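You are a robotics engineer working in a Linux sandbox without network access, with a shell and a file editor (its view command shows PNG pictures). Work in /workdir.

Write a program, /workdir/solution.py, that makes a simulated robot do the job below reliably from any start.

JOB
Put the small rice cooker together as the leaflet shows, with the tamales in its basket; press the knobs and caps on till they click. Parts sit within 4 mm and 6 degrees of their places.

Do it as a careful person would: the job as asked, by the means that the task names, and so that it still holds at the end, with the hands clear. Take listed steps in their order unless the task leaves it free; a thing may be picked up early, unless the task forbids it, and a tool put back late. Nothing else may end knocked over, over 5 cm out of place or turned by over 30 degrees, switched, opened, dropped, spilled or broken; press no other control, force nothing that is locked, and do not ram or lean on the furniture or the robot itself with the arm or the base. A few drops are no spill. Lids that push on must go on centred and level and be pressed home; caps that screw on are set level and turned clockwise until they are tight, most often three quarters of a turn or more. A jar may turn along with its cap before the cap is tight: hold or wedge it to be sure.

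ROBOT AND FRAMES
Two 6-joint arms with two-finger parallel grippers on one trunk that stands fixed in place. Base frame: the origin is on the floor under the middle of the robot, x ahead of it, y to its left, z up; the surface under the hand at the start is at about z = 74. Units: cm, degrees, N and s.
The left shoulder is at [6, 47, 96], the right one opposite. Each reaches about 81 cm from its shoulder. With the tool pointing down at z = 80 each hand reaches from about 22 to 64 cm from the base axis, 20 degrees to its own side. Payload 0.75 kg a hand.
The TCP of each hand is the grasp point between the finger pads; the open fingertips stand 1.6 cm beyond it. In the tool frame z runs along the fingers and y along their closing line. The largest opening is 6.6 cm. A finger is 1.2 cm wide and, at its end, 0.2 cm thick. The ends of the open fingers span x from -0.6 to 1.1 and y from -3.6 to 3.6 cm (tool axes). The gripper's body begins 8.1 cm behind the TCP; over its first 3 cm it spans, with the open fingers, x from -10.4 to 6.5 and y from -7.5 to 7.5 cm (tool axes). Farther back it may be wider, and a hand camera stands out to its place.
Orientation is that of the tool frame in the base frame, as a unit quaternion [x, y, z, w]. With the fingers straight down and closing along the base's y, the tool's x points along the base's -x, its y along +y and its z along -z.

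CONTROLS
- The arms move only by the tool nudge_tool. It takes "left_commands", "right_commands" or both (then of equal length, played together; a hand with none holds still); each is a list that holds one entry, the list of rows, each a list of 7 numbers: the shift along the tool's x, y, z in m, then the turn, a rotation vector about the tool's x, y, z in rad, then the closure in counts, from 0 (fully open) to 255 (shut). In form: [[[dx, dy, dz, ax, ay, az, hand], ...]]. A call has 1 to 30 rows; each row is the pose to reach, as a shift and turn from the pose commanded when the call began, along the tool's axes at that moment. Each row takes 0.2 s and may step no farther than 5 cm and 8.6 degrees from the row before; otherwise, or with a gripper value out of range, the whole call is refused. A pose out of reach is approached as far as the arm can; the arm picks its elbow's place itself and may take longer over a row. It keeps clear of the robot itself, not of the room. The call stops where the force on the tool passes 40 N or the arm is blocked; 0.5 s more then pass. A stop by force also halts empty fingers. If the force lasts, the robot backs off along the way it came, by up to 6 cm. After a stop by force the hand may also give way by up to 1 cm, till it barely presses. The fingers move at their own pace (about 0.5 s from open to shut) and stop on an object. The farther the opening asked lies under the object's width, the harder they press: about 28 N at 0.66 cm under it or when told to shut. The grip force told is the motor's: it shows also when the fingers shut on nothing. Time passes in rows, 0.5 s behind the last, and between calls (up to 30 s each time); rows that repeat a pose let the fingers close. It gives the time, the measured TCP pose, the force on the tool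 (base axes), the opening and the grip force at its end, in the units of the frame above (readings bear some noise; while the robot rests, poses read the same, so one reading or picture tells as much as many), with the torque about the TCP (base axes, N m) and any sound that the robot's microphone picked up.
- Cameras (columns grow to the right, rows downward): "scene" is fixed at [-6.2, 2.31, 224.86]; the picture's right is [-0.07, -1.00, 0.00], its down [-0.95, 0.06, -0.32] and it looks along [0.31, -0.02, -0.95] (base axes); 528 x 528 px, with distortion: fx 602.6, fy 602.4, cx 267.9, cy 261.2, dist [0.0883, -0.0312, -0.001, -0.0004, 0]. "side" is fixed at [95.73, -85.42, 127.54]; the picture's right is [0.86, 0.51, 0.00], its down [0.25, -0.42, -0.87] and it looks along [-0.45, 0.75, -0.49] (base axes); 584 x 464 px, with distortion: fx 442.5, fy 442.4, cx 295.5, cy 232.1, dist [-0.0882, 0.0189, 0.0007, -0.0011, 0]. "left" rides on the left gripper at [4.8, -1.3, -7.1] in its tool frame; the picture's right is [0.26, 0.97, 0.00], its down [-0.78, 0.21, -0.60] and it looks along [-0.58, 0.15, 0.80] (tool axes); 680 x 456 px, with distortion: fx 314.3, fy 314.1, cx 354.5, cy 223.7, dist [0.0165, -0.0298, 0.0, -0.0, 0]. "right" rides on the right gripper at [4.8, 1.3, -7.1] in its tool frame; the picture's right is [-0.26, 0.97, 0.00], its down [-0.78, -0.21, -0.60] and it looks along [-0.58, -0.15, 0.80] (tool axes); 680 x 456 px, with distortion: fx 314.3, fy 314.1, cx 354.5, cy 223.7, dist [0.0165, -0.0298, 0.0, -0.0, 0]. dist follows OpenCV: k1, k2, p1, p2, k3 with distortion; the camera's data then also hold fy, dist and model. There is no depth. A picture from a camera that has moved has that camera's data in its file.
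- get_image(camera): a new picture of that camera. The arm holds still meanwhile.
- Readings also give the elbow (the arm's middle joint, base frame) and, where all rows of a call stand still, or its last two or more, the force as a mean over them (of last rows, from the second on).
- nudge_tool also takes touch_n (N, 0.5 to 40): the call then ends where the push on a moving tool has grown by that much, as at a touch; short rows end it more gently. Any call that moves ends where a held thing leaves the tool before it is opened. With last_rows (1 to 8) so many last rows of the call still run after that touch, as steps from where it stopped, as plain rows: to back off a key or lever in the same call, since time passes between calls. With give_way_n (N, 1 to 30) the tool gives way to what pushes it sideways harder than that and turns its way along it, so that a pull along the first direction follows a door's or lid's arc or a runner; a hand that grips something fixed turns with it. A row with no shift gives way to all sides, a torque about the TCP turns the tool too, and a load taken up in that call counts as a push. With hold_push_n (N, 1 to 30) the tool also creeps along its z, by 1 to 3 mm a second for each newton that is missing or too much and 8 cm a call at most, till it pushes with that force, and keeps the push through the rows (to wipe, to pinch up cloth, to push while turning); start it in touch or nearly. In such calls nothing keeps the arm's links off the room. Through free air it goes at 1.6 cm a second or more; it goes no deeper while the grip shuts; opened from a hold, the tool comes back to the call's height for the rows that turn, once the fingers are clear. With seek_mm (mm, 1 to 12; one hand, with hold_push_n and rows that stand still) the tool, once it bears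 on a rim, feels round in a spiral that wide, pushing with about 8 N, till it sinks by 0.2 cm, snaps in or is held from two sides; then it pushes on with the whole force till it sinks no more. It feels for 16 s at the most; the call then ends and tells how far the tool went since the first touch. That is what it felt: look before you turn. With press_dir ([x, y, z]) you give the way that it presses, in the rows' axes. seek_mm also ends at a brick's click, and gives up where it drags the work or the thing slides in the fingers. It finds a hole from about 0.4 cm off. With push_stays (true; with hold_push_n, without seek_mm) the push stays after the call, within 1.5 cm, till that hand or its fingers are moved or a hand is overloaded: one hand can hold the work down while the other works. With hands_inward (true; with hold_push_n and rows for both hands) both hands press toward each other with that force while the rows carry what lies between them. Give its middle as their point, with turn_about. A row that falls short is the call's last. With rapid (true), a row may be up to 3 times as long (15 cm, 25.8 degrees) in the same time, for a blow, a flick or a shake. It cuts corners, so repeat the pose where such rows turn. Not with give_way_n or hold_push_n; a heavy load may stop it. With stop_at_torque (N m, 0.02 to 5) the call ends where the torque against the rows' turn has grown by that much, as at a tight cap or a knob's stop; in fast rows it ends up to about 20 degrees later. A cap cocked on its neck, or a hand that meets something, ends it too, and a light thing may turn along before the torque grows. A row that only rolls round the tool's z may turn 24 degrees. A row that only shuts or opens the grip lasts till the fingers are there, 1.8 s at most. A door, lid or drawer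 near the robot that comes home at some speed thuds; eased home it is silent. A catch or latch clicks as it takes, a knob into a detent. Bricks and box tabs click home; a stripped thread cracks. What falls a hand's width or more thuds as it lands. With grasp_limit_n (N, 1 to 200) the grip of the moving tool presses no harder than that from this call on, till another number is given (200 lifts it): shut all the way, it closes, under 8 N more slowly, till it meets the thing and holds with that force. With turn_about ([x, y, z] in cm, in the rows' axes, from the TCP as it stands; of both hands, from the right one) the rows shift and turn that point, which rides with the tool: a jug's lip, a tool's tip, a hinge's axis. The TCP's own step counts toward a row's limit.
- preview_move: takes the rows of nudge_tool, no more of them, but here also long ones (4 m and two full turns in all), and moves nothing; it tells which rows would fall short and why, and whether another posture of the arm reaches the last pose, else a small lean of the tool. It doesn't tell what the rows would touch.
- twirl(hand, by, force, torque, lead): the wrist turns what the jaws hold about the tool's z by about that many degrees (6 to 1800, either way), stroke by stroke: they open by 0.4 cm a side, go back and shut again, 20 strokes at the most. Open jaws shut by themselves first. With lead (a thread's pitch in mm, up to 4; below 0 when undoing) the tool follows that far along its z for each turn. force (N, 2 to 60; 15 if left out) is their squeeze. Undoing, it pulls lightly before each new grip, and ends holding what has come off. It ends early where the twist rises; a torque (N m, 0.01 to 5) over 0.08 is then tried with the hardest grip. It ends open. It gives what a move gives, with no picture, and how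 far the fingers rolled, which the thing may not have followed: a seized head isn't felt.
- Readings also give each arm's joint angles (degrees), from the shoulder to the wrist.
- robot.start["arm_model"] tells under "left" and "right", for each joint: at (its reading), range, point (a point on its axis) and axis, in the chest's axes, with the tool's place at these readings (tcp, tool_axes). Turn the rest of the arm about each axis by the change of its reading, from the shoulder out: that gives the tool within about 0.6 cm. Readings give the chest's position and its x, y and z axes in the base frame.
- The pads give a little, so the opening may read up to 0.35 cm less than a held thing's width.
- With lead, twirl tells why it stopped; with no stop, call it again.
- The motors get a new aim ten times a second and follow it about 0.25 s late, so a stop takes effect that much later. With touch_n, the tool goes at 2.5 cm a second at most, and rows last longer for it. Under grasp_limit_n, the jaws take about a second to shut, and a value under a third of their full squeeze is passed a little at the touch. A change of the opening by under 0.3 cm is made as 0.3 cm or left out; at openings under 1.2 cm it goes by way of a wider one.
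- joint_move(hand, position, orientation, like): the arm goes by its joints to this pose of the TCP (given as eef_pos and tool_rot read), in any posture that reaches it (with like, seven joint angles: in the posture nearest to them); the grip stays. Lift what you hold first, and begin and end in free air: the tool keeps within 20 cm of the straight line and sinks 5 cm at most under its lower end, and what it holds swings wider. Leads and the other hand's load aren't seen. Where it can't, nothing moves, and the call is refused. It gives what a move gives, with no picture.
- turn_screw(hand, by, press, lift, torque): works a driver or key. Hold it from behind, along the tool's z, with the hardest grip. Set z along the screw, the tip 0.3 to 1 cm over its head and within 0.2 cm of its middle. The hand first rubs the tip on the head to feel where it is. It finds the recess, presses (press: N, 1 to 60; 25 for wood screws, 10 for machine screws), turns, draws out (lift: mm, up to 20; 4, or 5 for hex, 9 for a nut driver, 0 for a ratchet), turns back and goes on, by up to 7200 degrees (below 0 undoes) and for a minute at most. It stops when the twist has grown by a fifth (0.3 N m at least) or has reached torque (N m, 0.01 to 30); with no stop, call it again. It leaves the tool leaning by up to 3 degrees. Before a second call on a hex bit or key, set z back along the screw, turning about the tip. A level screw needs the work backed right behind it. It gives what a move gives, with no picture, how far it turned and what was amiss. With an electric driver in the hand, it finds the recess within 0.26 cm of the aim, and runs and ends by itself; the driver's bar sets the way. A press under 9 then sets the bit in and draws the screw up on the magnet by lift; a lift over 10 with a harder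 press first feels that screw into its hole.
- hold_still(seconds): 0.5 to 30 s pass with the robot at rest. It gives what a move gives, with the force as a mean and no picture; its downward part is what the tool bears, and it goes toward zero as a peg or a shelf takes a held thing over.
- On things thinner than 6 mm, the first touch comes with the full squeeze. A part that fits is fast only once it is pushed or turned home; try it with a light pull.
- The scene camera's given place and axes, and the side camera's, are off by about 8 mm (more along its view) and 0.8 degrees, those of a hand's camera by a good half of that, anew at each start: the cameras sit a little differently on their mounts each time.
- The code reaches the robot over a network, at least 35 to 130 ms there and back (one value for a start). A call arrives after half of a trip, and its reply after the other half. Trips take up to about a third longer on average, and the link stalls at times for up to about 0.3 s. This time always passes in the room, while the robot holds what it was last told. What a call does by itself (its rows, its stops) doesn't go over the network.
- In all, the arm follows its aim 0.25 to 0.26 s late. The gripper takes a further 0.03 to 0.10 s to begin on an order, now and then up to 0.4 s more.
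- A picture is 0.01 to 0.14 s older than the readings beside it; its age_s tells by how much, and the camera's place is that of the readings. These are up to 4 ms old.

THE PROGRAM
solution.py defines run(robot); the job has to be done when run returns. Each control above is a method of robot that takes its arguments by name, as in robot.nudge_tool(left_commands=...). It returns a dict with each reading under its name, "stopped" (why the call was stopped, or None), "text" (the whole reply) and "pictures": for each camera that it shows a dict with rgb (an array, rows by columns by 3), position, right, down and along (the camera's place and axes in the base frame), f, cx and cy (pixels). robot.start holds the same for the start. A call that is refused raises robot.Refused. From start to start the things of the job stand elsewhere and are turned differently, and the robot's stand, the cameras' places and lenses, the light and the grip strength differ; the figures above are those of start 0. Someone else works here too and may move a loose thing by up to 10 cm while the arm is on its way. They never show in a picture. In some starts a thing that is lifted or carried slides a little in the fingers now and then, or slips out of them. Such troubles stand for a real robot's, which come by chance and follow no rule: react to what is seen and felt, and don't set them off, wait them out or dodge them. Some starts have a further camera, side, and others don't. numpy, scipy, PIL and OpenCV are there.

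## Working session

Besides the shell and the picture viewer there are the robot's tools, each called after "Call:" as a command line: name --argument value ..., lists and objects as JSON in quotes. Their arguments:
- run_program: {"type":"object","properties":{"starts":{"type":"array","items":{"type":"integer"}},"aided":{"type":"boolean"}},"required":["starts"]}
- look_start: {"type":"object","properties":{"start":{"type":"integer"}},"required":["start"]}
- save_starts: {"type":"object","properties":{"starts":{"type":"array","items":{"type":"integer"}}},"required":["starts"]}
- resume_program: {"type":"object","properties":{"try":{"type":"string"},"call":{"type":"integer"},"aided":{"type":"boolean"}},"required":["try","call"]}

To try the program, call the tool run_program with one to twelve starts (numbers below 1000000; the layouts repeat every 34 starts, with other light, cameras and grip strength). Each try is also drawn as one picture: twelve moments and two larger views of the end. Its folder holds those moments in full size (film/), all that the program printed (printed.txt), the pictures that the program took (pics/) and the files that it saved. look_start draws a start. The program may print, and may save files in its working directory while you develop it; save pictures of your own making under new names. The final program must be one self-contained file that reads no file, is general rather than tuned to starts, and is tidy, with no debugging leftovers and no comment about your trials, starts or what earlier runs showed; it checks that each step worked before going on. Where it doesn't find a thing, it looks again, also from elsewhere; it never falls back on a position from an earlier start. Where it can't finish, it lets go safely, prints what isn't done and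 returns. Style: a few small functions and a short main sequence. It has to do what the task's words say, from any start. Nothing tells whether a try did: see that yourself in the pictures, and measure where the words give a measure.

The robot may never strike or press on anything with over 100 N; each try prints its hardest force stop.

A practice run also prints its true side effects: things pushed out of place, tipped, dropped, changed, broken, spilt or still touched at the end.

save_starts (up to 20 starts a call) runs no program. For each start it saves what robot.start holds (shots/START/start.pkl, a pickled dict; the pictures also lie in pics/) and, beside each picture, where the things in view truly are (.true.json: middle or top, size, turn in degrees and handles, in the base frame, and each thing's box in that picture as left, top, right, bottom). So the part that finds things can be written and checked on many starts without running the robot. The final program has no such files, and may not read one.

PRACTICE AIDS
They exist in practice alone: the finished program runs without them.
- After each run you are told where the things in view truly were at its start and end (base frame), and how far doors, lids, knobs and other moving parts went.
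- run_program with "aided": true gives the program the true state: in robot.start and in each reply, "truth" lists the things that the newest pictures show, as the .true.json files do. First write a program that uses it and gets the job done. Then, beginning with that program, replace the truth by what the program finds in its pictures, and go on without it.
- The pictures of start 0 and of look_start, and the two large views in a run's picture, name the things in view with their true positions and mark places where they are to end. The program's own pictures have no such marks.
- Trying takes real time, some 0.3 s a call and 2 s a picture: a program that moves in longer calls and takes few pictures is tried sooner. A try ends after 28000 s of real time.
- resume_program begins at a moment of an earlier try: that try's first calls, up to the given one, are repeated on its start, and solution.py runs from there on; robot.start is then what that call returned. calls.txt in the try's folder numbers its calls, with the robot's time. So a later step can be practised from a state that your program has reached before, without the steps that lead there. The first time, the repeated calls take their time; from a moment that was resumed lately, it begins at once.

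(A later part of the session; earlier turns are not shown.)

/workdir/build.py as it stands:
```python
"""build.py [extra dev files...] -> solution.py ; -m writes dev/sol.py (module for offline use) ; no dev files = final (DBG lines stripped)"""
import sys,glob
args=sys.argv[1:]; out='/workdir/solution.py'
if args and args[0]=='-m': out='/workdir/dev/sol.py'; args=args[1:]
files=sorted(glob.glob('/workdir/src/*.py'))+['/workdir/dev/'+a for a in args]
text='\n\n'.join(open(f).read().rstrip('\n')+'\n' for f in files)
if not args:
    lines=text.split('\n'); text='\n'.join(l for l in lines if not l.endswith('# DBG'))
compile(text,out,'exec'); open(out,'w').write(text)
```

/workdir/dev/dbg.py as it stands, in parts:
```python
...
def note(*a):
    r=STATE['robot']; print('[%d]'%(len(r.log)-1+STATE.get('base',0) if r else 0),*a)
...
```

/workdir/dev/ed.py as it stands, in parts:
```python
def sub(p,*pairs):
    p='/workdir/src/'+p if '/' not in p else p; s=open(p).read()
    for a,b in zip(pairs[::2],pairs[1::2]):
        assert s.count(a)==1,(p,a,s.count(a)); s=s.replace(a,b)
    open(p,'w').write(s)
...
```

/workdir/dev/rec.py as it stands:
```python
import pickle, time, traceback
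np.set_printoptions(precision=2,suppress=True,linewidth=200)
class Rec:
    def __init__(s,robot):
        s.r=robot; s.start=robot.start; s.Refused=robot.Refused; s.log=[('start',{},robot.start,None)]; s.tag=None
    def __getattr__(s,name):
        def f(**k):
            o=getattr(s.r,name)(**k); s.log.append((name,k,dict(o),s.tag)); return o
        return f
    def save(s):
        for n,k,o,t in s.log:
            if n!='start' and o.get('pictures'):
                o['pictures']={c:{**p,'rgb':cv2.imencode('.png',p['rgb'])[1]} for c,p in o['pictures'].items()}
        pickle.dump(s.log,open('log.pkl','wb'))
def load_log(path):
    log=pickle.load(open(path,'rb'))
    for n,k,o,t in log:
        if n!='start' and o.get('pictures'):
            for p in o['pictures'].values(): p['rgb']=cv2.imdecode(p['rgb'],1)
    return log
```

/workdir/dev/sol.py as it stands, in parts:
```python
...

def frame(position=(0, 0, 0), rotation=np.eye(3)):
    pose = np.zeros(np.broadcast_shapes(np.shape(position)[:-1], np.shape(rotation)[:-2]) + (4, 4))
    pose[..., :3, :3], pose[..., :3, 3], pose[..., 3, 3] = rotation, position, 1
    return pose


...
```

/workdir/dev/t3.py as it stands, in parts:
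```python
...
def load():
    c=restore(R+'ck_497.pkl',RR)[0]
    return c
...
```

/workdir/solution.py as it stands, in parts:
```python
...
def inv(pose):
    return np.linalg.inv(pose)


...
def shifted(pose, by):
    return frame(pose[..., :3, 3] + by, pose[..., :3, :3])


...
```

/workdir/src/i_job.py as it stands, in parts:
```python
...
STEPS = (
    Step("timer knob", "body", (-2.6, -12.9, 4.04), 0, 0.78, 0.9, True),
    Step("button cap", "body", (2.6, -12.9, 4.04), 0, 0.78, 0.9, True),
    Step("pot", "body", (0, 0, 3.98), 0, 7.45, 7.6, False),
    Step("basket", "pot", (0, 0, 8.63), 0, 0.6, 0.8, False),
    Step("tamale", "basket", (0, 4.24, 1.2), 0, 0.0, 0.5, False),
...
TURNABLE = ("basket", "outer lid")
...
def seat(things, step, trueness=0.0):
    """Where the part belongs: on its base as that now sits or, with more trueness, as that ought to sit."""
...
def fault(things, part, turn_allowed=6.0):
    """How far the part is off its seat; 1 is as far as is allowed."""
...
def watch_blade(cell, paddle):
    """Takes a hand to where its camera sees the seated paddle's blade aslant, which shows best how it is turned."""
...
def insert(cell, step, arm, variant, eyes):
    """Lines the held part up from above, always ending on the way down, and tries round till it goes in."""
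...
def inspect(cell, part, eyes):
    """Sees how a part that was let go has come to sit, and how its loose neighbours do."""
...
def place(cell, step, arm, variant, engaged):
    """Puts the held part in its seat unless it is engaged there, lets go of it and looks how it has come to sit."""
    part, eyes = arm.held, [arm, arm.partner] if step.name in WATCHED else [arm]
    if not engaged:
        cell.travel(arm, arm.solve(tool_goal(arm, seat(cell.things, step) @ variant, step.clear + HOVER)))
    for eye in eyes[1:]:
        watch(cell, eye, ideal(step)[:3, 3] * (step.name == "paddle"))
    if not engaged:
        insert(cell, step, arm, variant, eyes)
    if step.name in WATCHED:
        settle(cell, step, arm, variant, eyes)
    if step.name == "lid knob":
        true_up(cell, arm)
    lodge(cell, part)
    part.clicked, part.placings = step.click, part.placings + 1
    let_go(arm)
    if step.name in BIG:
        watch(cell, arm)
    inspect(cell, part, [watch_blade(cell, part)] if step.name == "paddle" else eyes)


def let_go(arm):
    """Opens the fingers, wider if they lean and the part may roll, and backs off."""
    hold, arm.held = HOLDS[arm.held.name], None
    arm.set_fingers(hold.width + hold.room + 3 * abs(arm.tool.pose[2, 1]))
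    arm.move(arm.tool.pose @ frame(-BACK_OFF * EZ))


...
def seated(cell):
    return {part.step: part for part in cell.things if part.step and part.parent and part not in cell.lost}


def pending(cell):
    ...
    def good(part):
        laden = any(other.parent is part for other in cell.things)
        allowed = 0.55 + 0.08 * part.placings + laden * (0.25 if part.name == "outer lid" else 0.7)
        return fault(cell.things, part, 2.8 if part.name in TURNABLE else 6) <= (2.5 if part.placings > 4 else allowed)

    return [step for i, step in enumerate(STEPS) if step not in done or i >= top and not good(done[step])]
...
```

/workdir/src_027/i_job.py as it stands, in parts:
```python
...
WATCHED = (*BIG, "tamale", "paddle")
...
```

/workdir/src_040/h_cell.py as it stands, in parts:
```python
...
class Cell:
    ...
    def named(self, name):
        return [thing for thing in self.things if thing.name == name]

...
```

```bash
cd /workdir; cat dev/m1.py; cat dev/tl.sh; cat dev/dbg.py | head -60
```

```text
def resumed(cell):
    if RESUME: cell,_=restore(RESUME,cell.robot); Cell.survey=lambda s:None
    return cell
real_run=run
def run(robot):
    r=Rec(robot); STATE['robot']=r
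    if RESUME: Cell.__init__=lambda s,robot:setattr(s,'robot',robot)
    try: real_run(r); r.get_image(camera='scene')
    except Exception: traceback.print_exc(file=__import__('sys').stdout)
    r.save(); print('\n'*2500)
RESUME=None
_next=next_errand; _recover=recover
def limited(f):
    def g(cell,*a):
        if len(cell.robot.log)>1150: raise RuntimeError('call limit')
        return f(cell,*a)
    return g
next_errand=limited(_next); recover=limited(_recover)
STOP=0
if STOP:
    all_pending=pending
    def pending(cell): return [s for s in all_pending(cell) if STEPS.index(s)<STOP]
#!/bin/bash
# last 'over' before each release, placed, plan lines of tamales
for r in "$@"; do echo "== $r"; grep -E "plan tamale|over tamale|placed tamale|final tamale|final basket" $r/printed.txt | sed -E 's/ +/ /g; s/\[ /[/g; s/ \]/]/g; s/ hand.*//; s/ tamale//' | awk '/ over /{last=$0; n++; next} / placed /{if(last!=""){print "   " n "x" last; last=""; n=0}; next} {print}' | cut -c1-130; done
NAMES={'small cooker body':'body','small inner pot':'pot','steamer basket':'basket','rice paddle':'paddle'}
STATE={'robot':None,'n':0,'truth':[]}
def note(*a):
    r=STATE['robot']; print('[%d]'%(len(r.log)-1+STATE.get('base',0) if r else 0),*a)
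def dbg_draw(view,things,focus):
    im=view.rgb[:,:,::-1].copy(); im[view.free==0]=im[view.free==0]//4*3+np.uint8([40,0,0])
    for t in things:
        _,px,n,w=view.outline(t,things)
        for p,ww in zip(px,w): cv2.circle(im,tuple(np.int32(p*16)),12,(255,0,255) if t is focus else (0,255,255),-1,cv2.LINE_AA,4)
    return im[::-1,::-1]
def true_of(thing):
    L=STATE['robot'].log; c=apply(thing.pose,(0,0,KINDS[thing.name].height/2 if thing.name!='inner lid' else 2.6))
    for n,k,o,t in L[::-1]:
        m=[x for x in o.get('truth') or [] if NAMES.get(x['name'],x['name'])==thing.name]
        if m:
            x=min(m,key=lambda x:np.linalg.norm(c-x['centre'])); p=np.array(x['centre'])
            if thing.name=='body': p=p+turn(EZ,x['yaw'])@[.15,2.7,0]
            return p,c,x
    return None,c,None
def check(tag,cell,part,share,views,step=None):
    p,c,x=true_of(part); s=''
    if step:
        L=inv(seat(cell.things,step))@part.pose; _,_,t,y=misfit(part,seat(cell.things,step)); s+=' off %s t%.1f y%.1f'%(L[:3,3],t,y)
    if p is not None and (views or tag=='final'):
        ref=cell.named(step.base if step else 'body')[0]; pb,cb,xb=true_of(ref)
        if pb is not None: s+=' | err %s T%.0f'%(((c-cb)-(p-pb))@cell.named('body')[0].pose[:3,:3],x['tilt'])+(' dy%.0f'%wrap(heading(part.pose[:3,0])-x['yaw']-heading(cell.named('body')[0].pose[:3,0])+true_of(cell.named('body')[0])[2]['yaw'],180) if KINDS[part.name].period else '')+(' z%.1f'%(x['foot_top_z'][0]-xb['foot_top_z'][0]) if step else '')
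    if part.parent and not isinstance(part.parent,Thing):
        w=twist_between(frame(PAD),part.parent.local); s+=' hand %s %s'%(w[:3],np.degrees(w[3:]).round(1))
    note(tag,part.name,'%.2f'%share+('/%.2f'%tint(views,part,cell.things) if views else ''),s)
    if views:
        STATE['n']=len(STATE['robot'].log)-1+STATE.get('base',0)
        cv2.imwrite('d%03d_%s.jpg'%(STATE['n'],tag),np.hstack([dbg_draw(v,cell.things,part) for v in views if v.rgb.shape[0]==456]))
def checkpoint(cell,extra=None):
    name=str(len(cell.robot.log)-1+STATE.get('base',0)); r=cell.robot; cell.robot=None; keep=[a.reply for a in cell.arms]
    for a in cell.arms: a.robot=None; a.reply={k:v for k,v in a.reply.items() if k!='pictures'}
    import io
    class P(pickle.Pickler):
        def persistent_id(s,o):
            if isinstance(o,type) and o.__name__ in('Cell','Arm','Joints','Node','Thing','Belief'): return ('c',o.__name__)
            if isinstance(o,Step): return ('t',STEPS.index(o))
            if isinstance(o,type) and o.__name__=='Move': return ('c','Move')
            if isinstance(o,Shape): return ('s',[k for k,v in SHAPES.items() if v is o][0])
    with open('ck_%s.pkl'%name,'wb') as f: P(f).dump((cell,len(r.log)-1+STATE.get('base',0),extra))
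    cell.robot=r
    for a in cell.arms: a.robot=r
    note('checkpoint',name,'t=%.0f'%max(a.reply['t'] for a in cell.arms))
def restore(path,robot):
    class U(pickle.Unpickler):
        def persistent_load(s,i): return globals()[i[1]] if i[0]=='c' else STEPS[i[1]] if i[0]=='t' else SHAPES[i[1]]
    cell,STATE['base'],extra=U(open(path,'rb')).load(); cell.robot=robot
    for a in cell.arms: a.robot=robot
    return cell,extra
Thing.cramped=False
```

```bash
cd /workdir; cp -r src src_043; python build.py rec.py dbg.py m1.py && sed -i 's/^STOP=0/STOP=7/' solution.py && grep -n "^STOP" solution.py
```

```text
2282:STOP=7
```

Call:
run_program --starts '[1159,1157,1140,1158]' --aided true

```text
start 1159: the program ran to its end; ended at 536 s after 364 calls; force stops 0; side effects: none; picture: runs/044_start1159/film.png
truly, at the start (base frame, cm): small cooker body middle [52.9, 3.3, 79.7], turned -89.0 degrees; small inner pot middle [61.6, 26.6, 79.1], turned -86.0 degrees; steamer basket middle [60.2, -21.2, 76.9], turned -90.0 degrees; tamale middle [39.6, 21.6, 75.5], turned -86.0 degrees; tamale middle [44.7, 21.9, 75.5], turned -86.0 degrees; tamale middle [49.7, 22.3, 75.5], turned -86.0 degrees; inner lid middle [43.0, -43.3, 77.0], turned 160.0 degrees; outer lid middle [45.3, 38.9, 76.4], turned -86.0 degrees; float valve middle [42.1, 55.5, 75.3], turned 54.0 degrees; drip cup middle [37.5, -18.5, 76.8], turned -136.0 degrees; paddle holder middle [45.8, -17.5, 77.4], turned -90.0 degrees; rice paddle middle [76.2, -40.1, 82.5], turned 160.0 degrees; lid knob middle [61.6, 43.8, 75.5], turned 89.0 degrees; vent cap middle [63.3, -48.7, 74.8], turned -131.0 degrees; timer knob middle [36.2, -5.7, 74.9], turned 125.0 degrees; button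 cap middle [68.7, 38.4, 75.2], turned 32.0 degrees
truly, at the end (base frame, cm): small cooker body middle [52.9, 3.3, 79.7], turned -89.0 degrees; small inner pot middle [55.5, 3.3, 82.7], turned -176.0 degrees; steamer basket middle [55.3, 3.3, 89.1], turned -90.0 degrees; tamale middle [55.4, 3.4, 89.0], turned -90.0 degrees; tamale middle [51.2, 3.3, 89.0], turned -91.0 degrees; tamale middle [59.6, 3.3, 89.0], turned -91.0 degrees; inner lid middle [43.0, -43.3, 77.0], turned 160.0 degrees; outer lid middle [45.3, 38.9, 76.4], turned -86.0 degrees; float valve middle [42.1, 55.5, 75.3], turned 54.0 degrees; drip cup middle [37.5, -18.5, 76.8], turned -136.0 degrees; paddle holder middle [45.8, -17.5, 77.4], turned -90.0 degrees; rice paddle middle [76.2, -40.1, 82.5], turned 160.0 degrees; lid knob middle [61.6, 43.8, 75.5], turned 89.0 degrees; vent cap middle [63.3, -48.7, 74.8], turned -131.0 degrees; timer knob middle [42.7, 5.6, 78.9], turned 94.0 degrees; button cap middle [42.8, 0.4, 78.8], turned 42.0 degrees

start 1157: the program ran to its end; ended at 620 s after 421 calls; force stops 0; side effects: none; picture: runs/044_start1157/film.png
truly, at the start (base frame, cm): small cooker body middle [47.4, -1.9, 79.7], turned -90.0 degrees; small inner pot middle [55.4, 22.0, 79.1], turned -90.0 degrees; steamer basket middle [55.2, -26.2, 76.9], turned -90.0 degrees; tamale middle [30.7, 13.7, 75.5], turned 179.0 degrees; tamale middle [38.2, 18.5, 75.5], turned -90.0 degrees; tamale middle [43.3, 18.5, 75.5], turned -90.0 degrees; inner lid middle [35.5, -40.8, 77.0], turned 167.0 degrees; outer lid middle [37.1, 35.9, 76.4], turned -177.0 degrees; float valve middle [49.0, 11.8, 75.3], turned -90.0 degrees; drip cup middle [52.5, -40.3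, 76.8], turned 113.0 degrees; paddle holder middle [30.1, -9.2, 77.0], turned -63.0 degrees; rice paddle middle [66.6, -40.4, 82.5], turned -9.0 degrees; lid knob middle [50.2, 44.0, 75.5], turned 83.0 degrees; vent cap middle [61.8, -51.0, 74.8], turned 99.0 degrees; timer knob middle [37.3, -26.7, 75.3], turned -95.0 degrees; button cap middle [62.3, 53.5, 74.8], turned -91.0 degrees
truly, at the end (base frame, cm): small cooker body middle [47.4, -1.9, 79.7], turned -90.0 degrees; small inner pot middle [49.9, -2.0, 82.7], turned -179.0 degrees; steamer basket middle [49.8, -1.9, 89.1], turned -91.0 degrees; tamale middle [50.0, -1.9, 89.0], turned -90.0 degrees; tamale middle [54.4, -1.9, 89.0], turned -90.0 degrees; tamale middle [45.7, -1.8, 89.0], turned -90.0 degrees; inner lid middle [35.5, -40.8, 77.0], turned 167.0 degrees; outer lid middle [37.1, 35.9, 76.4], turned -177.0 degrees; float valve middle [49.0, 11.8, 75.3], turned -90.0 degrees; drip cup middle [52.5, -40.3, 76.8], turned 113.0 degrees; paddle holder middle [30.1, -9.2, 77.0], turned -63.0 degrees; rice paddle middle [66.6, -40.4, 82.5], turned -9.0 degrees; lid knob middle [50.2, 44.0, 75.5], turned 83.0 degrees; vent cap middle [61.8, -51.0, 74.8], turned 99.0 degrees; timer knob middle [37.2, 0.5, 78.9], turned 174.0 degrees; button cap middle [37.2, -4.7, 78.8], turned 179.0 degrees

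start 1140: the program ran to its end; ended at 428 s after 301 calls; force stops 0; side effects: none; picture: runs/044_start1140/film.png
truly, at the start (base frame, cm): small cooker body middle [47.4, 8.1, 79.7], turned -90.0 degrees; small inner pot middle [55.4, 32.0, 79.1], turned -90.0 degrees; steamer basket middle [56.9, -18.5, 76.9], turned -172.0 degrees; tamale middle [30.3, 22.2, 75.4], turned -122.0 degrees; tamale middle [32.2, 31.1, 75.5], turned 163.0 degrees; tamale middle [43.2, 30.2, 75.5], turned -91.0 degrees; inner lid middle [37.6, -29.7, 77.0], turned -90.0 degrees; outer lid middle [40.0, 45.4, 76.4], turned -90.0 degrees; float valve middle [66.4, 47.7, 75.3], turned -164.0 degrees; drip cup middle [33.7, -11.7, 76.8], turned 60.0 degrees; paddle holder middle [41.2, -8.8, 77.4], turned 77.0 degrees; rice paddle middle [71.9, -40.3, 82.5], turned 51.0 degrees; lid knob middle [59.6, 55.5, 75.4], turned 128.0 degrees; vent cap middle [76.3, -33.1, 74.8], turned 117.0 degrees; timer knob middle [31.3, 14.0, 74.9], turned -160.0 degrees; button cap middle [28.0, 42.0, 74.8], turned 1.0 degrees
truly, at the end (base frame, cm): small cooker body middle [47.4, 8.1, 79.7], turned -90.0 degrees; small inner pot middle [50.0, 7.9, 82.7], turned 178.0 degrees; steamer basket middle [50.0, 7.9, 89.1], turned -90.0 degrees; tamale middle [54.3, 8.0, 89.0], turned -90.0 degrees; tamale middle [50.1, 7.9, 89.0], turned -89.0 degrees; tamale middle [45.9, 7.8, 89.0], turned -90.0 degrees; inner lid middle [37.6, -29.7, 77.0], turned -90.0 degrees; outer lid middle [40.0, 45.4, 76.4], turned -90.0 degrees; float valve middle [66.4, 47.7, 75.3], turned -164.0 degrees; drip cup middle [33.7, -11.7, 76.8], turned 60.0 degrees; paddle holder middle [41.2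, -8.8, 77.4], turned 77.0 degrees; rice paddle middle [71.9, -40.3, 82.5], turned 51.0 degrees; lid knob middle [59.6, 55.6, 75.4], turned 128.0 degrees; vent cap middle [76.3, -33.1, 74.8], turned 117.0 degrees; timer knob middle [37.2, 10.5, 78.9], turned 111.0 degrees; button cap middle [37.2, 5.3, 78.8], turned 111.0 degrees

start 1158: the program ran to its end; ended at 571 s after 347 calls; force stops 0; side effects: none; picture: runs/044_start1158/film.png
truly, at the start (base frame, cm): small cooker body middle [37.5, 2.2, 79.7], turned 2.0 degrees; small inner pot middle [50.4, 27.0, 79.1], turned -90.0 degrees; steamer basket middle [50.2, -21.2, 76.9], turned -90.0 degrees; tamale middle [28.1, 23.5, 75.5], turned -90.0 degrees; tamale middle [33.2, 23.5, 75.5], turned -90.0 degrees; tamale middle [38.3, 23.5, 75.5], turned -90.0 degrees; inner lid middle [31.7, -41.3, 77.0], turned 88.0 degrees; outer lid middle [35.0, 40.4, 76.4], turned -90.0 degrees; float valve middle [59.4, 56.9, 75.3], turned -89.0 degrees; drip cup middle [47.2, -34.1, 76.8], turned 176.0 degrees; paddle holder middle [55.1, 3.0, 77.0], turned -108.0 degrees; rice paddle middle [45.2, -51.5, 82.5], turned 27.0 degrees; lid knob middle [57.2, 41.9, 75.5], turned 52.0 degrees; vent cap middle [27.6, -23.9, 75.2], turned 117.0 degrees; timer knob middle [36.9, -22.7, 75.3], turned -118.0 degrees; button cap middle [50.1, 38.8, 75.2], turned -49.0 degrees
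truly, at the end (base frame, cm): small cooker body middle [40.6, 6.2, 79.7], turned -40.0 degrees; small inner pot middle [42.3, 8.1, 82.7], turned -128.0 degrees; steamer basket middle [42.4, 8.2, 89.1], turned -41.0 degrees; tamale middle [42.4, 8.2, 89.0], turned -40.0 degrees; tamale middle [45.1, 11.2, 89.0], turned 142.0 degrees; tamale middle [39.7, 5.0, 89.0], turned 139.0 degrees; inner lid middle [31.7, -41.3, 77.0], turned 88.0 degrees; outer lid middle [35.0, 40.4, 76.4], turned -90.0 degrees; float valve middle [59.4, 56.9, 75.3], turned -89.0 degrees; drip cup middle [47.2, -34.1, 76.8], turned 176.0 degrees; paddle holder middle [55.1, 3.0, 77.0], turned -108.0 degrees; rice paddle middle [45.2, -51.5, 82.5], turned 27.0 degrees; lid knob middle [57.2, 41.9, 75.5], turned 52.0 degrees; vent cap middle [27.6, -23.9, 75.2], turned 117.0 degrees; timer knob middle [32.2, -0.1, 78.9], turned -98.0 degrees; button cap middle [36.2, -3.4, 78.8], turned 22.0 degrees
```

```bash
cd /workdir; cp solution_041.py solution.py; bash dev/tl.sh runs/044_start*
```

```text
== runs/044_start1140
[148] final basket 0.16 off [-0.04 0.02 -0.] t0.2 y0.3 | err [-0.05 -0.09 0.03] T0 dy-0 z8.6
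[148] plan left 1.7 True tilt 30.0 lean 0.0 0.4 -1.8 roll 0.0
   7x[187] over 0.00/0.22 off [-0.13 0.03 0.56] t0.2 y0.1 | err [0.17 0.15 -0.13] T2 dy-0 z1.7
[191] final 0.80 off [-0.32 0.04 -0.08] t0.3 y0.4 | err [0.08 0.07 -0.18] T0 dy0 z1.2
[191] plan left 2.41 True engaged tilt 21.0 lean 0.0 0.4 0.0 roll 7.0
   4x[216] over 0.00/0.24 off [-0.12 -0. 0.44] t0.1 y0.4 | err [-0.04 -0.08 -0.15] T0 dy-0 z1.7
[220] final 0.21 off [-0.07 0.04 -0.07] t0.3 y0.3 | err [0.03 -0.03 -0.16] T0 dy-0 z1.2
[220] plan left 0.85 True tilt 15.0 lean 0.0 0.4 -0.1 roll 0.0
   6x[257] over 0.00/0.14 off [0.18 0.08 0.41] t0.9 y0.5 | err [0.12 -0.08 -0.1] T1 dy-0 z1.6
[261] final 0.36 off [0.14 0.03 -0.03] t0.3 y0.1 | err [0.02 -0.12 -0.14] T0 dy-0 z1.2
[261] plan left 1.15 True tilt 15.0 lean 0.0 0.4 -0.6 roll 0.0
   4x[289] over 0.00/0.11 off [0.05 0.03 0.58] t0.5 y0.4 | err [0.05 -0.09 -0.12] T2 dy-1 z1.7
[293] final 0.26 off [0.07 0.07 -0.03] t0.3 y0.3 | err [0.07 -0.04 -0.13] T0 dy-1 z1.2
== runs/044_start1157
[164] final basket 0.29 off [-0.03 0.01 -0.02] t0.2 y0.0 | err [0.07 -0.09 0.01] T0 dy0 z8.6
[164] plan left 3.76 True tilt 35.0 lean 14.0 0.2 1.3 roll 0.0
   3x[190] over 0.00/0.11 off [0.03 -0.05 0.1] t13.9 y0.6 | err [0.06 -0.08 -0.13] T13 dy0 z1.1
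[194] final 0.79 off [-0.14 0.03 -0.02] t0.2 y0.0 | err [-0.08 -0.04 -0.12] T0 dy0 z1.2
[194] plan right 2.7 True engaged tilt 31.0 lean 0.0 0.4 -0.2 roll -7.0
   2x[212] over 0.00/0.10 off [0.13 0.18 0.41] t0.4 y1.1 | err [-0.12 0.11 -0.09] T7 dy-1 z1.4
[216] final 1.25 off [0.06 0.49 -0.04] t0.3 y0.4 | err [-0.11 0.02 -0.13] T0 dy-0 z1.2
[216] plan right 3.25 True engaged tilt 33.0 lean 0.0 0.4 -0.2 roll -14.0
   4x[242] over 0.00/0.15 off [0.12 0.24 0.4] t0.3 y0.8 | err [0. -0.04 -0.09] T2 dy-0 z1.6
[246] final 0.96 off [-0.03 0.37 -0.05] t0.4 y0.9 | err [-0.07 0.01 -0.14] T0 dy-0 z1.2
[246] plan right 3.25 True engaged tilt 33.0 lean 0.0 0.4 -0.2 roll -14.0
   5x[275] over 0.00/0.11 off [0.15 0.15 0.47] t0.5 y0.1 | err [-0. 0.08 -0.12] T10 dy-1 z1.5
[279] final 1.29 off [0.08 0.5 -0.05] t0.4 y0.6 | err [-0.17 0.03 -0.14] T0 dy-0 z1.2
[279] plan right 3.26 True engaged tilt 33.0 lean 0.0 0.4 -0.2 roll -14.0
   5x[309] over 0.00/0.11 off [0.01 0.05 0.52] t0.4 y0.9 | err [0.09 0.07 -0.07] T11 dy-2 z1.5
[313] final 1.27 off [-0.13 0.48 -0.04] t0.5 y1.0 | err [-0.06 0.11 -0.13] T0 dy-0 z1.2
[313] plan left 1.87 True tilt 25.0 lean 0.0 0.4 -0.9 roll 0.0
   7x[352] over 0.00/0.12 off [0.08 0.06 0.39] t0.2 y0.3 | err [0.02 -0.09 -0.13] T2 dy-1 z1.6
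[356] final 0.43 off [0.03 0.12 -0.01] t0.4 y0.4 | err [-0.02 -0.04 -0.12] T0 dy-0 z1.2
[356] plan left 1.41 True tilt 30.0 lean 0.0 0.4 2.2 roll 0.0
   5x[387] over 0.00/0.13 off [0.07 0.06 0.3] t0.1 y0.6 | err [0.08 0.14 -0.2] T0 dy-0 z1.6
[391] final 0.73 off [0.03 0. -0.03] t0.4 y0.2 | err [0.13 -0.01 -0.13] T0 dy-1 z1.2
[391] plan right 2.15 True engaged tilt 20.0 lean 0.0 0.4 -2.0 roll 0.0
   2x[409] over 0.00/0.16 off [0.1 0.17 0.43] t0.1 y0.4 | err [0.11 0.04 -0.16] T1 dy-0 z1.7
[413] final 0.44 off [0.06 0.16 -0.03] t0.4 y0.2 | err [0.06 -0.05 -0.13] T0 dy-1 z1.2
== runs/044_start1158
[188] final basket 0.63 off [-0.16 0.05 -0.03] t0.2 y0.4 | err [-0.09 -0.01 0.] T0 dy1 z8.6
[188] plan left 0.84 True tilt 15.0 lean 0.0 0.4 -0.1 roll 0.0
[232] final basket 0.17 off [-0.02 -0.05 -0.02] t0.1 y0.2 | err [-0.03 -0.17 0.01] T0 dy1 z8.6
[232] plan left 2.04 True tilt 0.0 lean 0.0 0.4 1.3 roll 0.0
   6x[268] over 0.00/0.39 off [0.05 -0.04 0.31] t0.6 y0.6 | err [0.04 0.09 -0.1] T3 dy-0 z1.3
[272] final 0.42 off [0.13 -0.11 -0.03] t0.2 y2.3 | err [0.05 0.08 -0.14] T0 dy-1 z1.2
[272] plan left 1.1 True tilt 0.0 lean 0.0 0.4 1.3 roll 0.0
   5x[306] over 0.00/0.55 off [0.06 -0.05 0.35] t0.3 y0.5 | err [-0. -0.11 -0.04] T0 dy0 z1.6
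[310] final 0.37 off [-0. 0.01 0.] t0.2 y0.2 | err [-0.07 -0.05 -0.09] T0 dy0 z1.2
[310] plan left 1.75 True tilt 0.0 lean 0.0 0.4 -1.3 roll 0.0
   3x[335] over 0.00/0.50 off [0.05 -0. 0.23] t0.8 y0.6 | err [0.07 -0.01 -0.17] T2 dy-1 z1.4
[339] final 0.10 off [0.02 -0.02 -0.02] t0.2 y0.5 | err [0.02 -0.03 -0.12] T0 dy-1 z1.2
== runs/044_start1159
[192] final basket 0.34 off [0.09 -0.04 -0.03] t0.2 y0.4 | err [0.09 0.02 -0.] T0 dy1 z8.6
[192] plan left 3.93 True tilt 35.0 lean 14.0 0.2 1.3 roll 0.0
[205] plan left 4.71 True tilt 42.0 lean 0.0 0.4 1.4 roll 14.0
   7x[243] over 0.00/0.13 off [0.1 0.1 0.63] t0.1 y0.3 | err [0.41 0.02 -0.04] T2 dy1 z1.7
[247] final 0.81 off [-0.14 0.23 -0.05] t0.3 y0.7 | err [0.32 -0.04 -0.12] T0 dy1 z1.2
[247] plan left 6.42 True engaged tilt 37.0 lean 0.0 0.4 -0.1 roll -14.0
   3x[269] over 0.00/0.13 off [0.15 0.06 0.33] t2.0 y0.5 | err [0.1 0.09 -0.24] T2 dy1 z1.6
[273] final 0.34 off [0.09 0.06 -0.04] t0.3 y0.9 | err [0.07 -0.01 -0.11] T0 dy1 z1.2
[273] plan left 1.92 True tilt 25.0 lean 0.0 0.4 -0.9 roll 0.0
   4x[302] over 0.00/0.10 off [0.21 0.14 0.14] t0.3 y0.1 | err [0.13 -0.02 -0.19] T1 dy1 z1.4
[306] final 0.47 off [0.17 0.07 -0.01] t0.3 y0.4 | err [0.08 -0.08 -0.14] T0 dy1 z1.2
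[306] plan left 1.5 True tilt 35.0 lean 0.0 0.4 2.3 roll 0.0
   4x[335] over 0.00/0.13 off [0.07 0.14 0.28] t0.3 y0.9 | err [0.17 -0.08 -0.12] T1 dy1 z1.5
[339] final 0.57 off [-0.02 0.08 -0.03] t0.3 y0.6 | err [0.09 -0.03 -0.12] T0 dy1 z1.2
[339] plan left 2.56 True engaged tilt 25.0 lean 0.0 0.4 -0.9 roll 0.0
   1x[352] over 0.00/0.16 off [0.11 0.03 0.39] t0.5 y0.7 | err [0.1 -0.12 -0.14] T0 dy0 z1.7
[356] final 0.61 off [0.06 0.05 -0.] t0.3 y0.7 | err [0.05 -0.1 -0.13] T0 dy0 z1.2
```

```bash
cd /workdir; head -5 runs/043_start1159/calls.txt | cut -c1-300; grep -c "" runs/043_start1159/calls.txt; ls runs/043_start1159/pics | head; ls runs/043_start1159/pics | wc -l; grep -n "grasp_limit" runs/043_start1159/calls.txt | cut -c1-200 | head -50
```

```text
1 2.6 s nudge_tool
2 4.9 s nudge_tool
3 7.5 s nudge_tool
4 9.9 s nudge_tool
5 9.9 s get_image
769
000_left.json
000_left.png
000_right.json
000_right.png
000_scene.json
000_scene.png
000_side.json
000_side.png
006_scene.json
006_scene.png
612
```

```bash
cd /workdir; cat > dev/y1.py <<'E'
import sys,glob,json,cv2,numpy as np
def top(f,c,z,S=16,R=9):
    j=json.load(open(f[:-4]+'.json')); im=cv2.imread(f)
    g=(np.arange(2*R*S)-R*S+.5)/S; Y,X=np.meshgrid(-g,-g)
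    P=np.stack([X+c[0],Y+c[1],np.full_like(X,z)],-1).reshape(-1,3)-j['position']
    A=np.array([j['right'],j['down'],j['along']]); K=np.array([[j['f'],0,j['cx']],[0,j.get('fy',j['f']),j['cy']],[0,0,1]])
    px=cv2.projectPoints(P@A.T,np.zeros(3),np.zeros(3),K,np.array(j['dist']))[0].reshape(*X.shape,2).astype('f4')
    return cv2.remap(im,px[...,0],px[...,1],cv2.INTER_CUBIC)
rows=[]
for s,c in((1159,(55.4,3.1)),(1157,(50,-2.1))):
    F=sorted(glob.glob(f'runs/043_start{s}/pics/*_scene.png')); T=[]
    for f in F:
        t=top(f,c,87.9,12); h=cv2.cvtColor(t,cv2.COLOR_BGR2HSV); gr=((h[...,0]>40)&(h[...,0]<85)&(h[...,1]>70)).mean()
        if gr>.2:
            cv2.putText(t,f.split('/')[-1][:3],(2,14),0,.5,(0,0,255),1); T.append(t)
    print(s,len(T)); T=T[:12]; T+= [T[0]*0]*(12-len(T)); rows+=[np.hstack(T[:6]),np.hstack(T[6:])]
cv2.imwrite('v/a.png',np.vstack(rows))
E
python dev/y1.py; grep -n "failures" src/*.py; grep -n "class Thing" -A22 src/*.py | head -50
```

```text
1159 11
1157 5
src/d_belief.py:28:        self.step, self.placings, self.clicked, self.cramped, self.failures = None, 0, False, False, []
src/g_plan.py:88:                  for move in part.failures if move.arm is arm) for arm in arms]
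src/i_job.py:119:    if len(part.failures) < 4:
src/i_job.py:650:    part.failures.append(move)
src/i_job.py:663:    part.failures.pop()
src/d_belief.py:24:class Thing(Node):
src/d_belief.py-25-    def __init__(self, name, local, parent=None, shape=None):
src/d_belief.py-26-        super().__init__(local, parent)
src/d_belief.py-27-        self.name, self.shape = name, shape or SHAPES[name]
src/d_belief.py-28-        self.step, self.placings, self.clicked, self.cramped, self.failures = None, 0, False, False, []
src/d_belief.py-29-
src/d_belief.py-30-
src/d_belief.py-31-class Belief:
src/d_belief.py-32-    """A Kalman filter over nodes, fed by fitting outlines to the edges in pictures."""
src/d_belief.py-33-
src/d_belief.py-34-    def __init__(self):
src/d_belief.py-35-        self.slots, self.cov, self.random = {}, np.zeros((0, 0)), np.random.default_rng(0)
src/d_belief.py-36-
src/d_belief.py-37-    def doubt(self, node, deviations, keep=0.0):
src/d_belief.py-38-        """Makes the node uncertain by six deviations, or by rows of twists; `keep` is the share of the old error that stays."""
src/d_belief.py-39-        if node not in self.slots:
src/d_belief.py-40-            self.slots[node] = slice(len(self.cov), len(self.cov) + 6)
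src/d_belief.py-41-            self.cov = np.pad(self.cov, (0, 6))
src/d_belief.py-42-        slot = self.slots[node]
src/d_belief.py-43-        self.cov[slot] *= keep
src/d_belief.py-44-        self.cov[:, slot] *= keep
src/d_belief.py-45-        twists = np.diag(deviations) if np.ndim(deviations) == 1 else np.array(deviations)
src/d_belief.py-46-        self.cov[slot, slot] += twists.T @ twists
```

View /workdir/v/a.png

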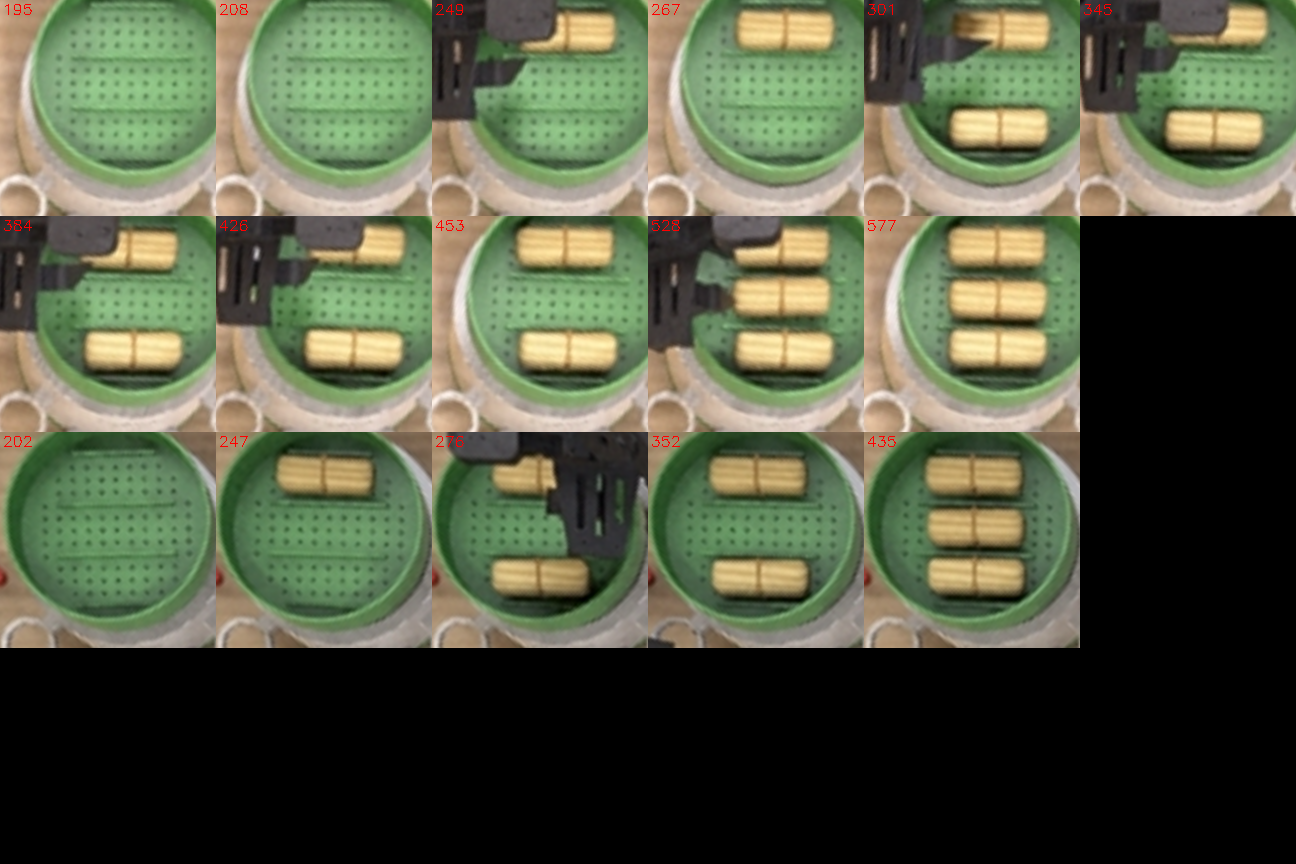

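```bash
cd /workdir; for f in runs/0{23,26,27,28,32,33,39,40}_*/printed.txt; do awk -v f=$f '/final tamale/{t=1} t&&/(plan|final) basket/{print f": "$0}' $f | cut -c1-170; done | head -30; grep -n "def shifted" -A5 src/a_geometry.py
```

```text
65:def shifted(pose, by):
66-    return frame(pose[..., :3, 3] + by, pose[..., :3, :3])
67-
68-
69-def twisted(pose, twist):
70-    """The pose after a shift and a turn (rad) about its own origin, both in its parent's axes."""
```

```bash
cd /workdir; grep -E "TROUBLE|plan " runs/044_start1158/printed.txt | cut -c1-140 | tail -12; grep -E "TROUBLE|plan " runs/044_start1159/printed.txt | cut -c1-140 | tail -8; cat dev/ed.py
```

```text
[37] plan body left 0.0 (array([42.,  8.]), np.float64(-43.0))  tilt 20.0 lean 0.0 -4.0 -8.0 roll 0.0
[57] plan timer knob right 0.0 True  tilt 20.0 lean 0.0 0.0 -0.0 roll 0.0
[95] plan button cap left 0.01 True  tilt 25.0 lean 0.0 0.0 -0.1 roll 0.0
[120] plan pot left 0.0 True  tilt 20.0 lean 0.0 0.4 -6.4 roll 0.0
[155] plan basket right 0.01 True  tilt 25.0 lean 0.0 0.0 -6.2 roll 0.0
[188] plan tamale left 0.84 True  tilt 15.0 lean 0.0 0.4 -0.1 roll 0.0
[199] TROUBLE the left arm was stopped: stopped in row 6 (left hand): the held thing left the tool; the commanded pose is now the measured o
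[209] plan basket left 0.0 True engaged tilt 20.0 lean 0.0 0.0 8.2 roll 0.0
[232] plan tamale left 2.04 True  tilt 0.0 lean 0.0 0.4 1.3 roll 0.0
[272] plan tamale left 1.1 True  tilt 0.0 lean 0.0 0.4 1.3 roll 0.0
[310] plan tamale left 1.75 True  tilt 0.0 lean 0.0 0.4 -1.3 roll 0.0
[158] plan basket right 0.1 True  tilt 40.0 lean 0.0 0.0 1.1 roll 0.0
[192] plan tamale left 3.93 True  tilt 35.0 lean 14.0 0.2 1.3 roll 0.0
[197] TROUBLE the tamale is not where it was
[205] plan tamale left 4.71 True  tilt 42.0 lean 0.0 0.4 1.4 roll 14.0
[247] plan tamale left 6.42 True engaged tilt 37.0 lean 0.0 0.4 -0.1 roll -14.0
[273] plan tamale left 1.92 True  tilt 25.0 lean 0.0 0.4 -0.9 roll 0.0
[306] plan tamale left 1.5 True  tilt 35.0 lean 0.0 0.4 2.3 roll 0.0
[339] plan tamale left 2.56 True engaged tilt 25.0 lean 0.0 0.4 -0.9 roll 0.0
def sub(p,*pairs):
    p='/workdir/src/'+p if '/' not in p else p; s=open(p).read()
    for a,b in zip(pairs[::2],pairs[1::2]):
        assert s.count(a)==1,(p,a,s.count(a)); s=s.replace(a,b)
    open(p,'w').write(s)
def between(p,a,b,new):
    """replaces from the start of a up to the start of b"""
    p='/workdir/src/'+p if '/' not in p else p; s=open(p).read(); i=s.index(a); j=s.index(b,i) if b else len(s)
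    open(p,'w').write(s[:i]+new+s[j:])
```

```bash
cd /workdir; python - <<'E'
import sys; sys.path.insert(0,'dev')
from ed import sub
sub('d_belief.py',"""        self.step, self.placings, self.clicked, self.cramped, self.failures = None, 0, False, False, []
""","""        self.step, self.placings, self.clicked, self.cramped = None, 0, False, False
        self.failures, self.drifts = [], {}
""")
sub('i_job.py',
'''    """Puts the held part in its seat unless it is engaged there, lets go of it and looks how it has come to sit."""
    part, eyes = arm.held, [arm, arm.partner] if step.name in WATCHED else [arm]
''','''    """Puts the held part in its seat unless it is engaged there, lets go of it and looks how it has come to sit.

    A tamale rolls a little as it is let go; when the same hand corrects it, it aims off by that drift.
    """
    part, eyes = arm.held, [arm, arm.partner] if step.name in WATCHED else [arm]
    variant = shifted(variant, -0.8 * part.drifts.get(arm.side, np.zeros(3)))
''',
'''    part.clicked, part.placings = step.click, part.placings + 1
    let_go(arm)
''','''    part.clicked, part.placings, released = step.click, part.placings + 1, inv(seat(cell.things, step)) @ part.pose
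    let_go(arm)
''',
'''    inspect(cell, part, [watch_blade(cell, part)] if step.name == "paddle" else eyes)
''','''    inspect(cell, part, [watch_blade(cell, part)] if step.name == "paddle" else eyes)
    if step.name == "tamale":
        drift = (inv(seat(cell.things, step)) @ part.pose - released)[:3, 3]
        part.drifts[arm.side] = drift.clip(-0.35, 0.35) * [1, 1, 0]
        note("drift", part.drifts[arm.side])  # DBG
''',
'''        allowed = 0.55 + 0.08 * part.placings + laden * (0.25 if part.name == "outer lid" else 0.7)
        return fault(cell.things, part, 2.8 if part.name in TURNABLE else 6) <= (2.5 if part.placings > 4 else allowed)
''','''        first, growth, patience = (0.48, 0.06, 7) if part.name == "tamale" else (0.55, 0.08, 4)
        allowed = 2.5 if part.placings > patience else first + growth * part.placings + 0.25 * laden
        return fault(cell.things, part, 2.8 if part.name in TURNABLE else 6) <= allowed
''')
E
cat > dev/force.py <<'E'
_pending=pending; FORCED=set()
def pending(cell):
    p=_pending(cell); n=len([s for s in seated(cell) if s.name=='tamale']); b=cell.named('basket')
    if n==3 and not cell.lost and not any(s.name in('tamale','basket') for s in p) and not FORCED:
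        FORCED.add(1); note('FORCE basket'); return [STEPS[3]]+p
    return p
E
python build.py rec.py dbg.py force.py m1.py && sed -i 's/^STOP=0/STOP=7/' solution.py && python -c "import solution" && grep -n "^STOP" solution.py; grep -n "def others" -A4 src/h_cell.py
```

```text
2300:STOP=7
39:    def others(self, thing):
40-        return [other for other in self.things if other is not thing]
41-
42-    def clearance(self, arm, q):
43-        """For stacks of joint angles: how far the arm and its load keep from everything."""
```

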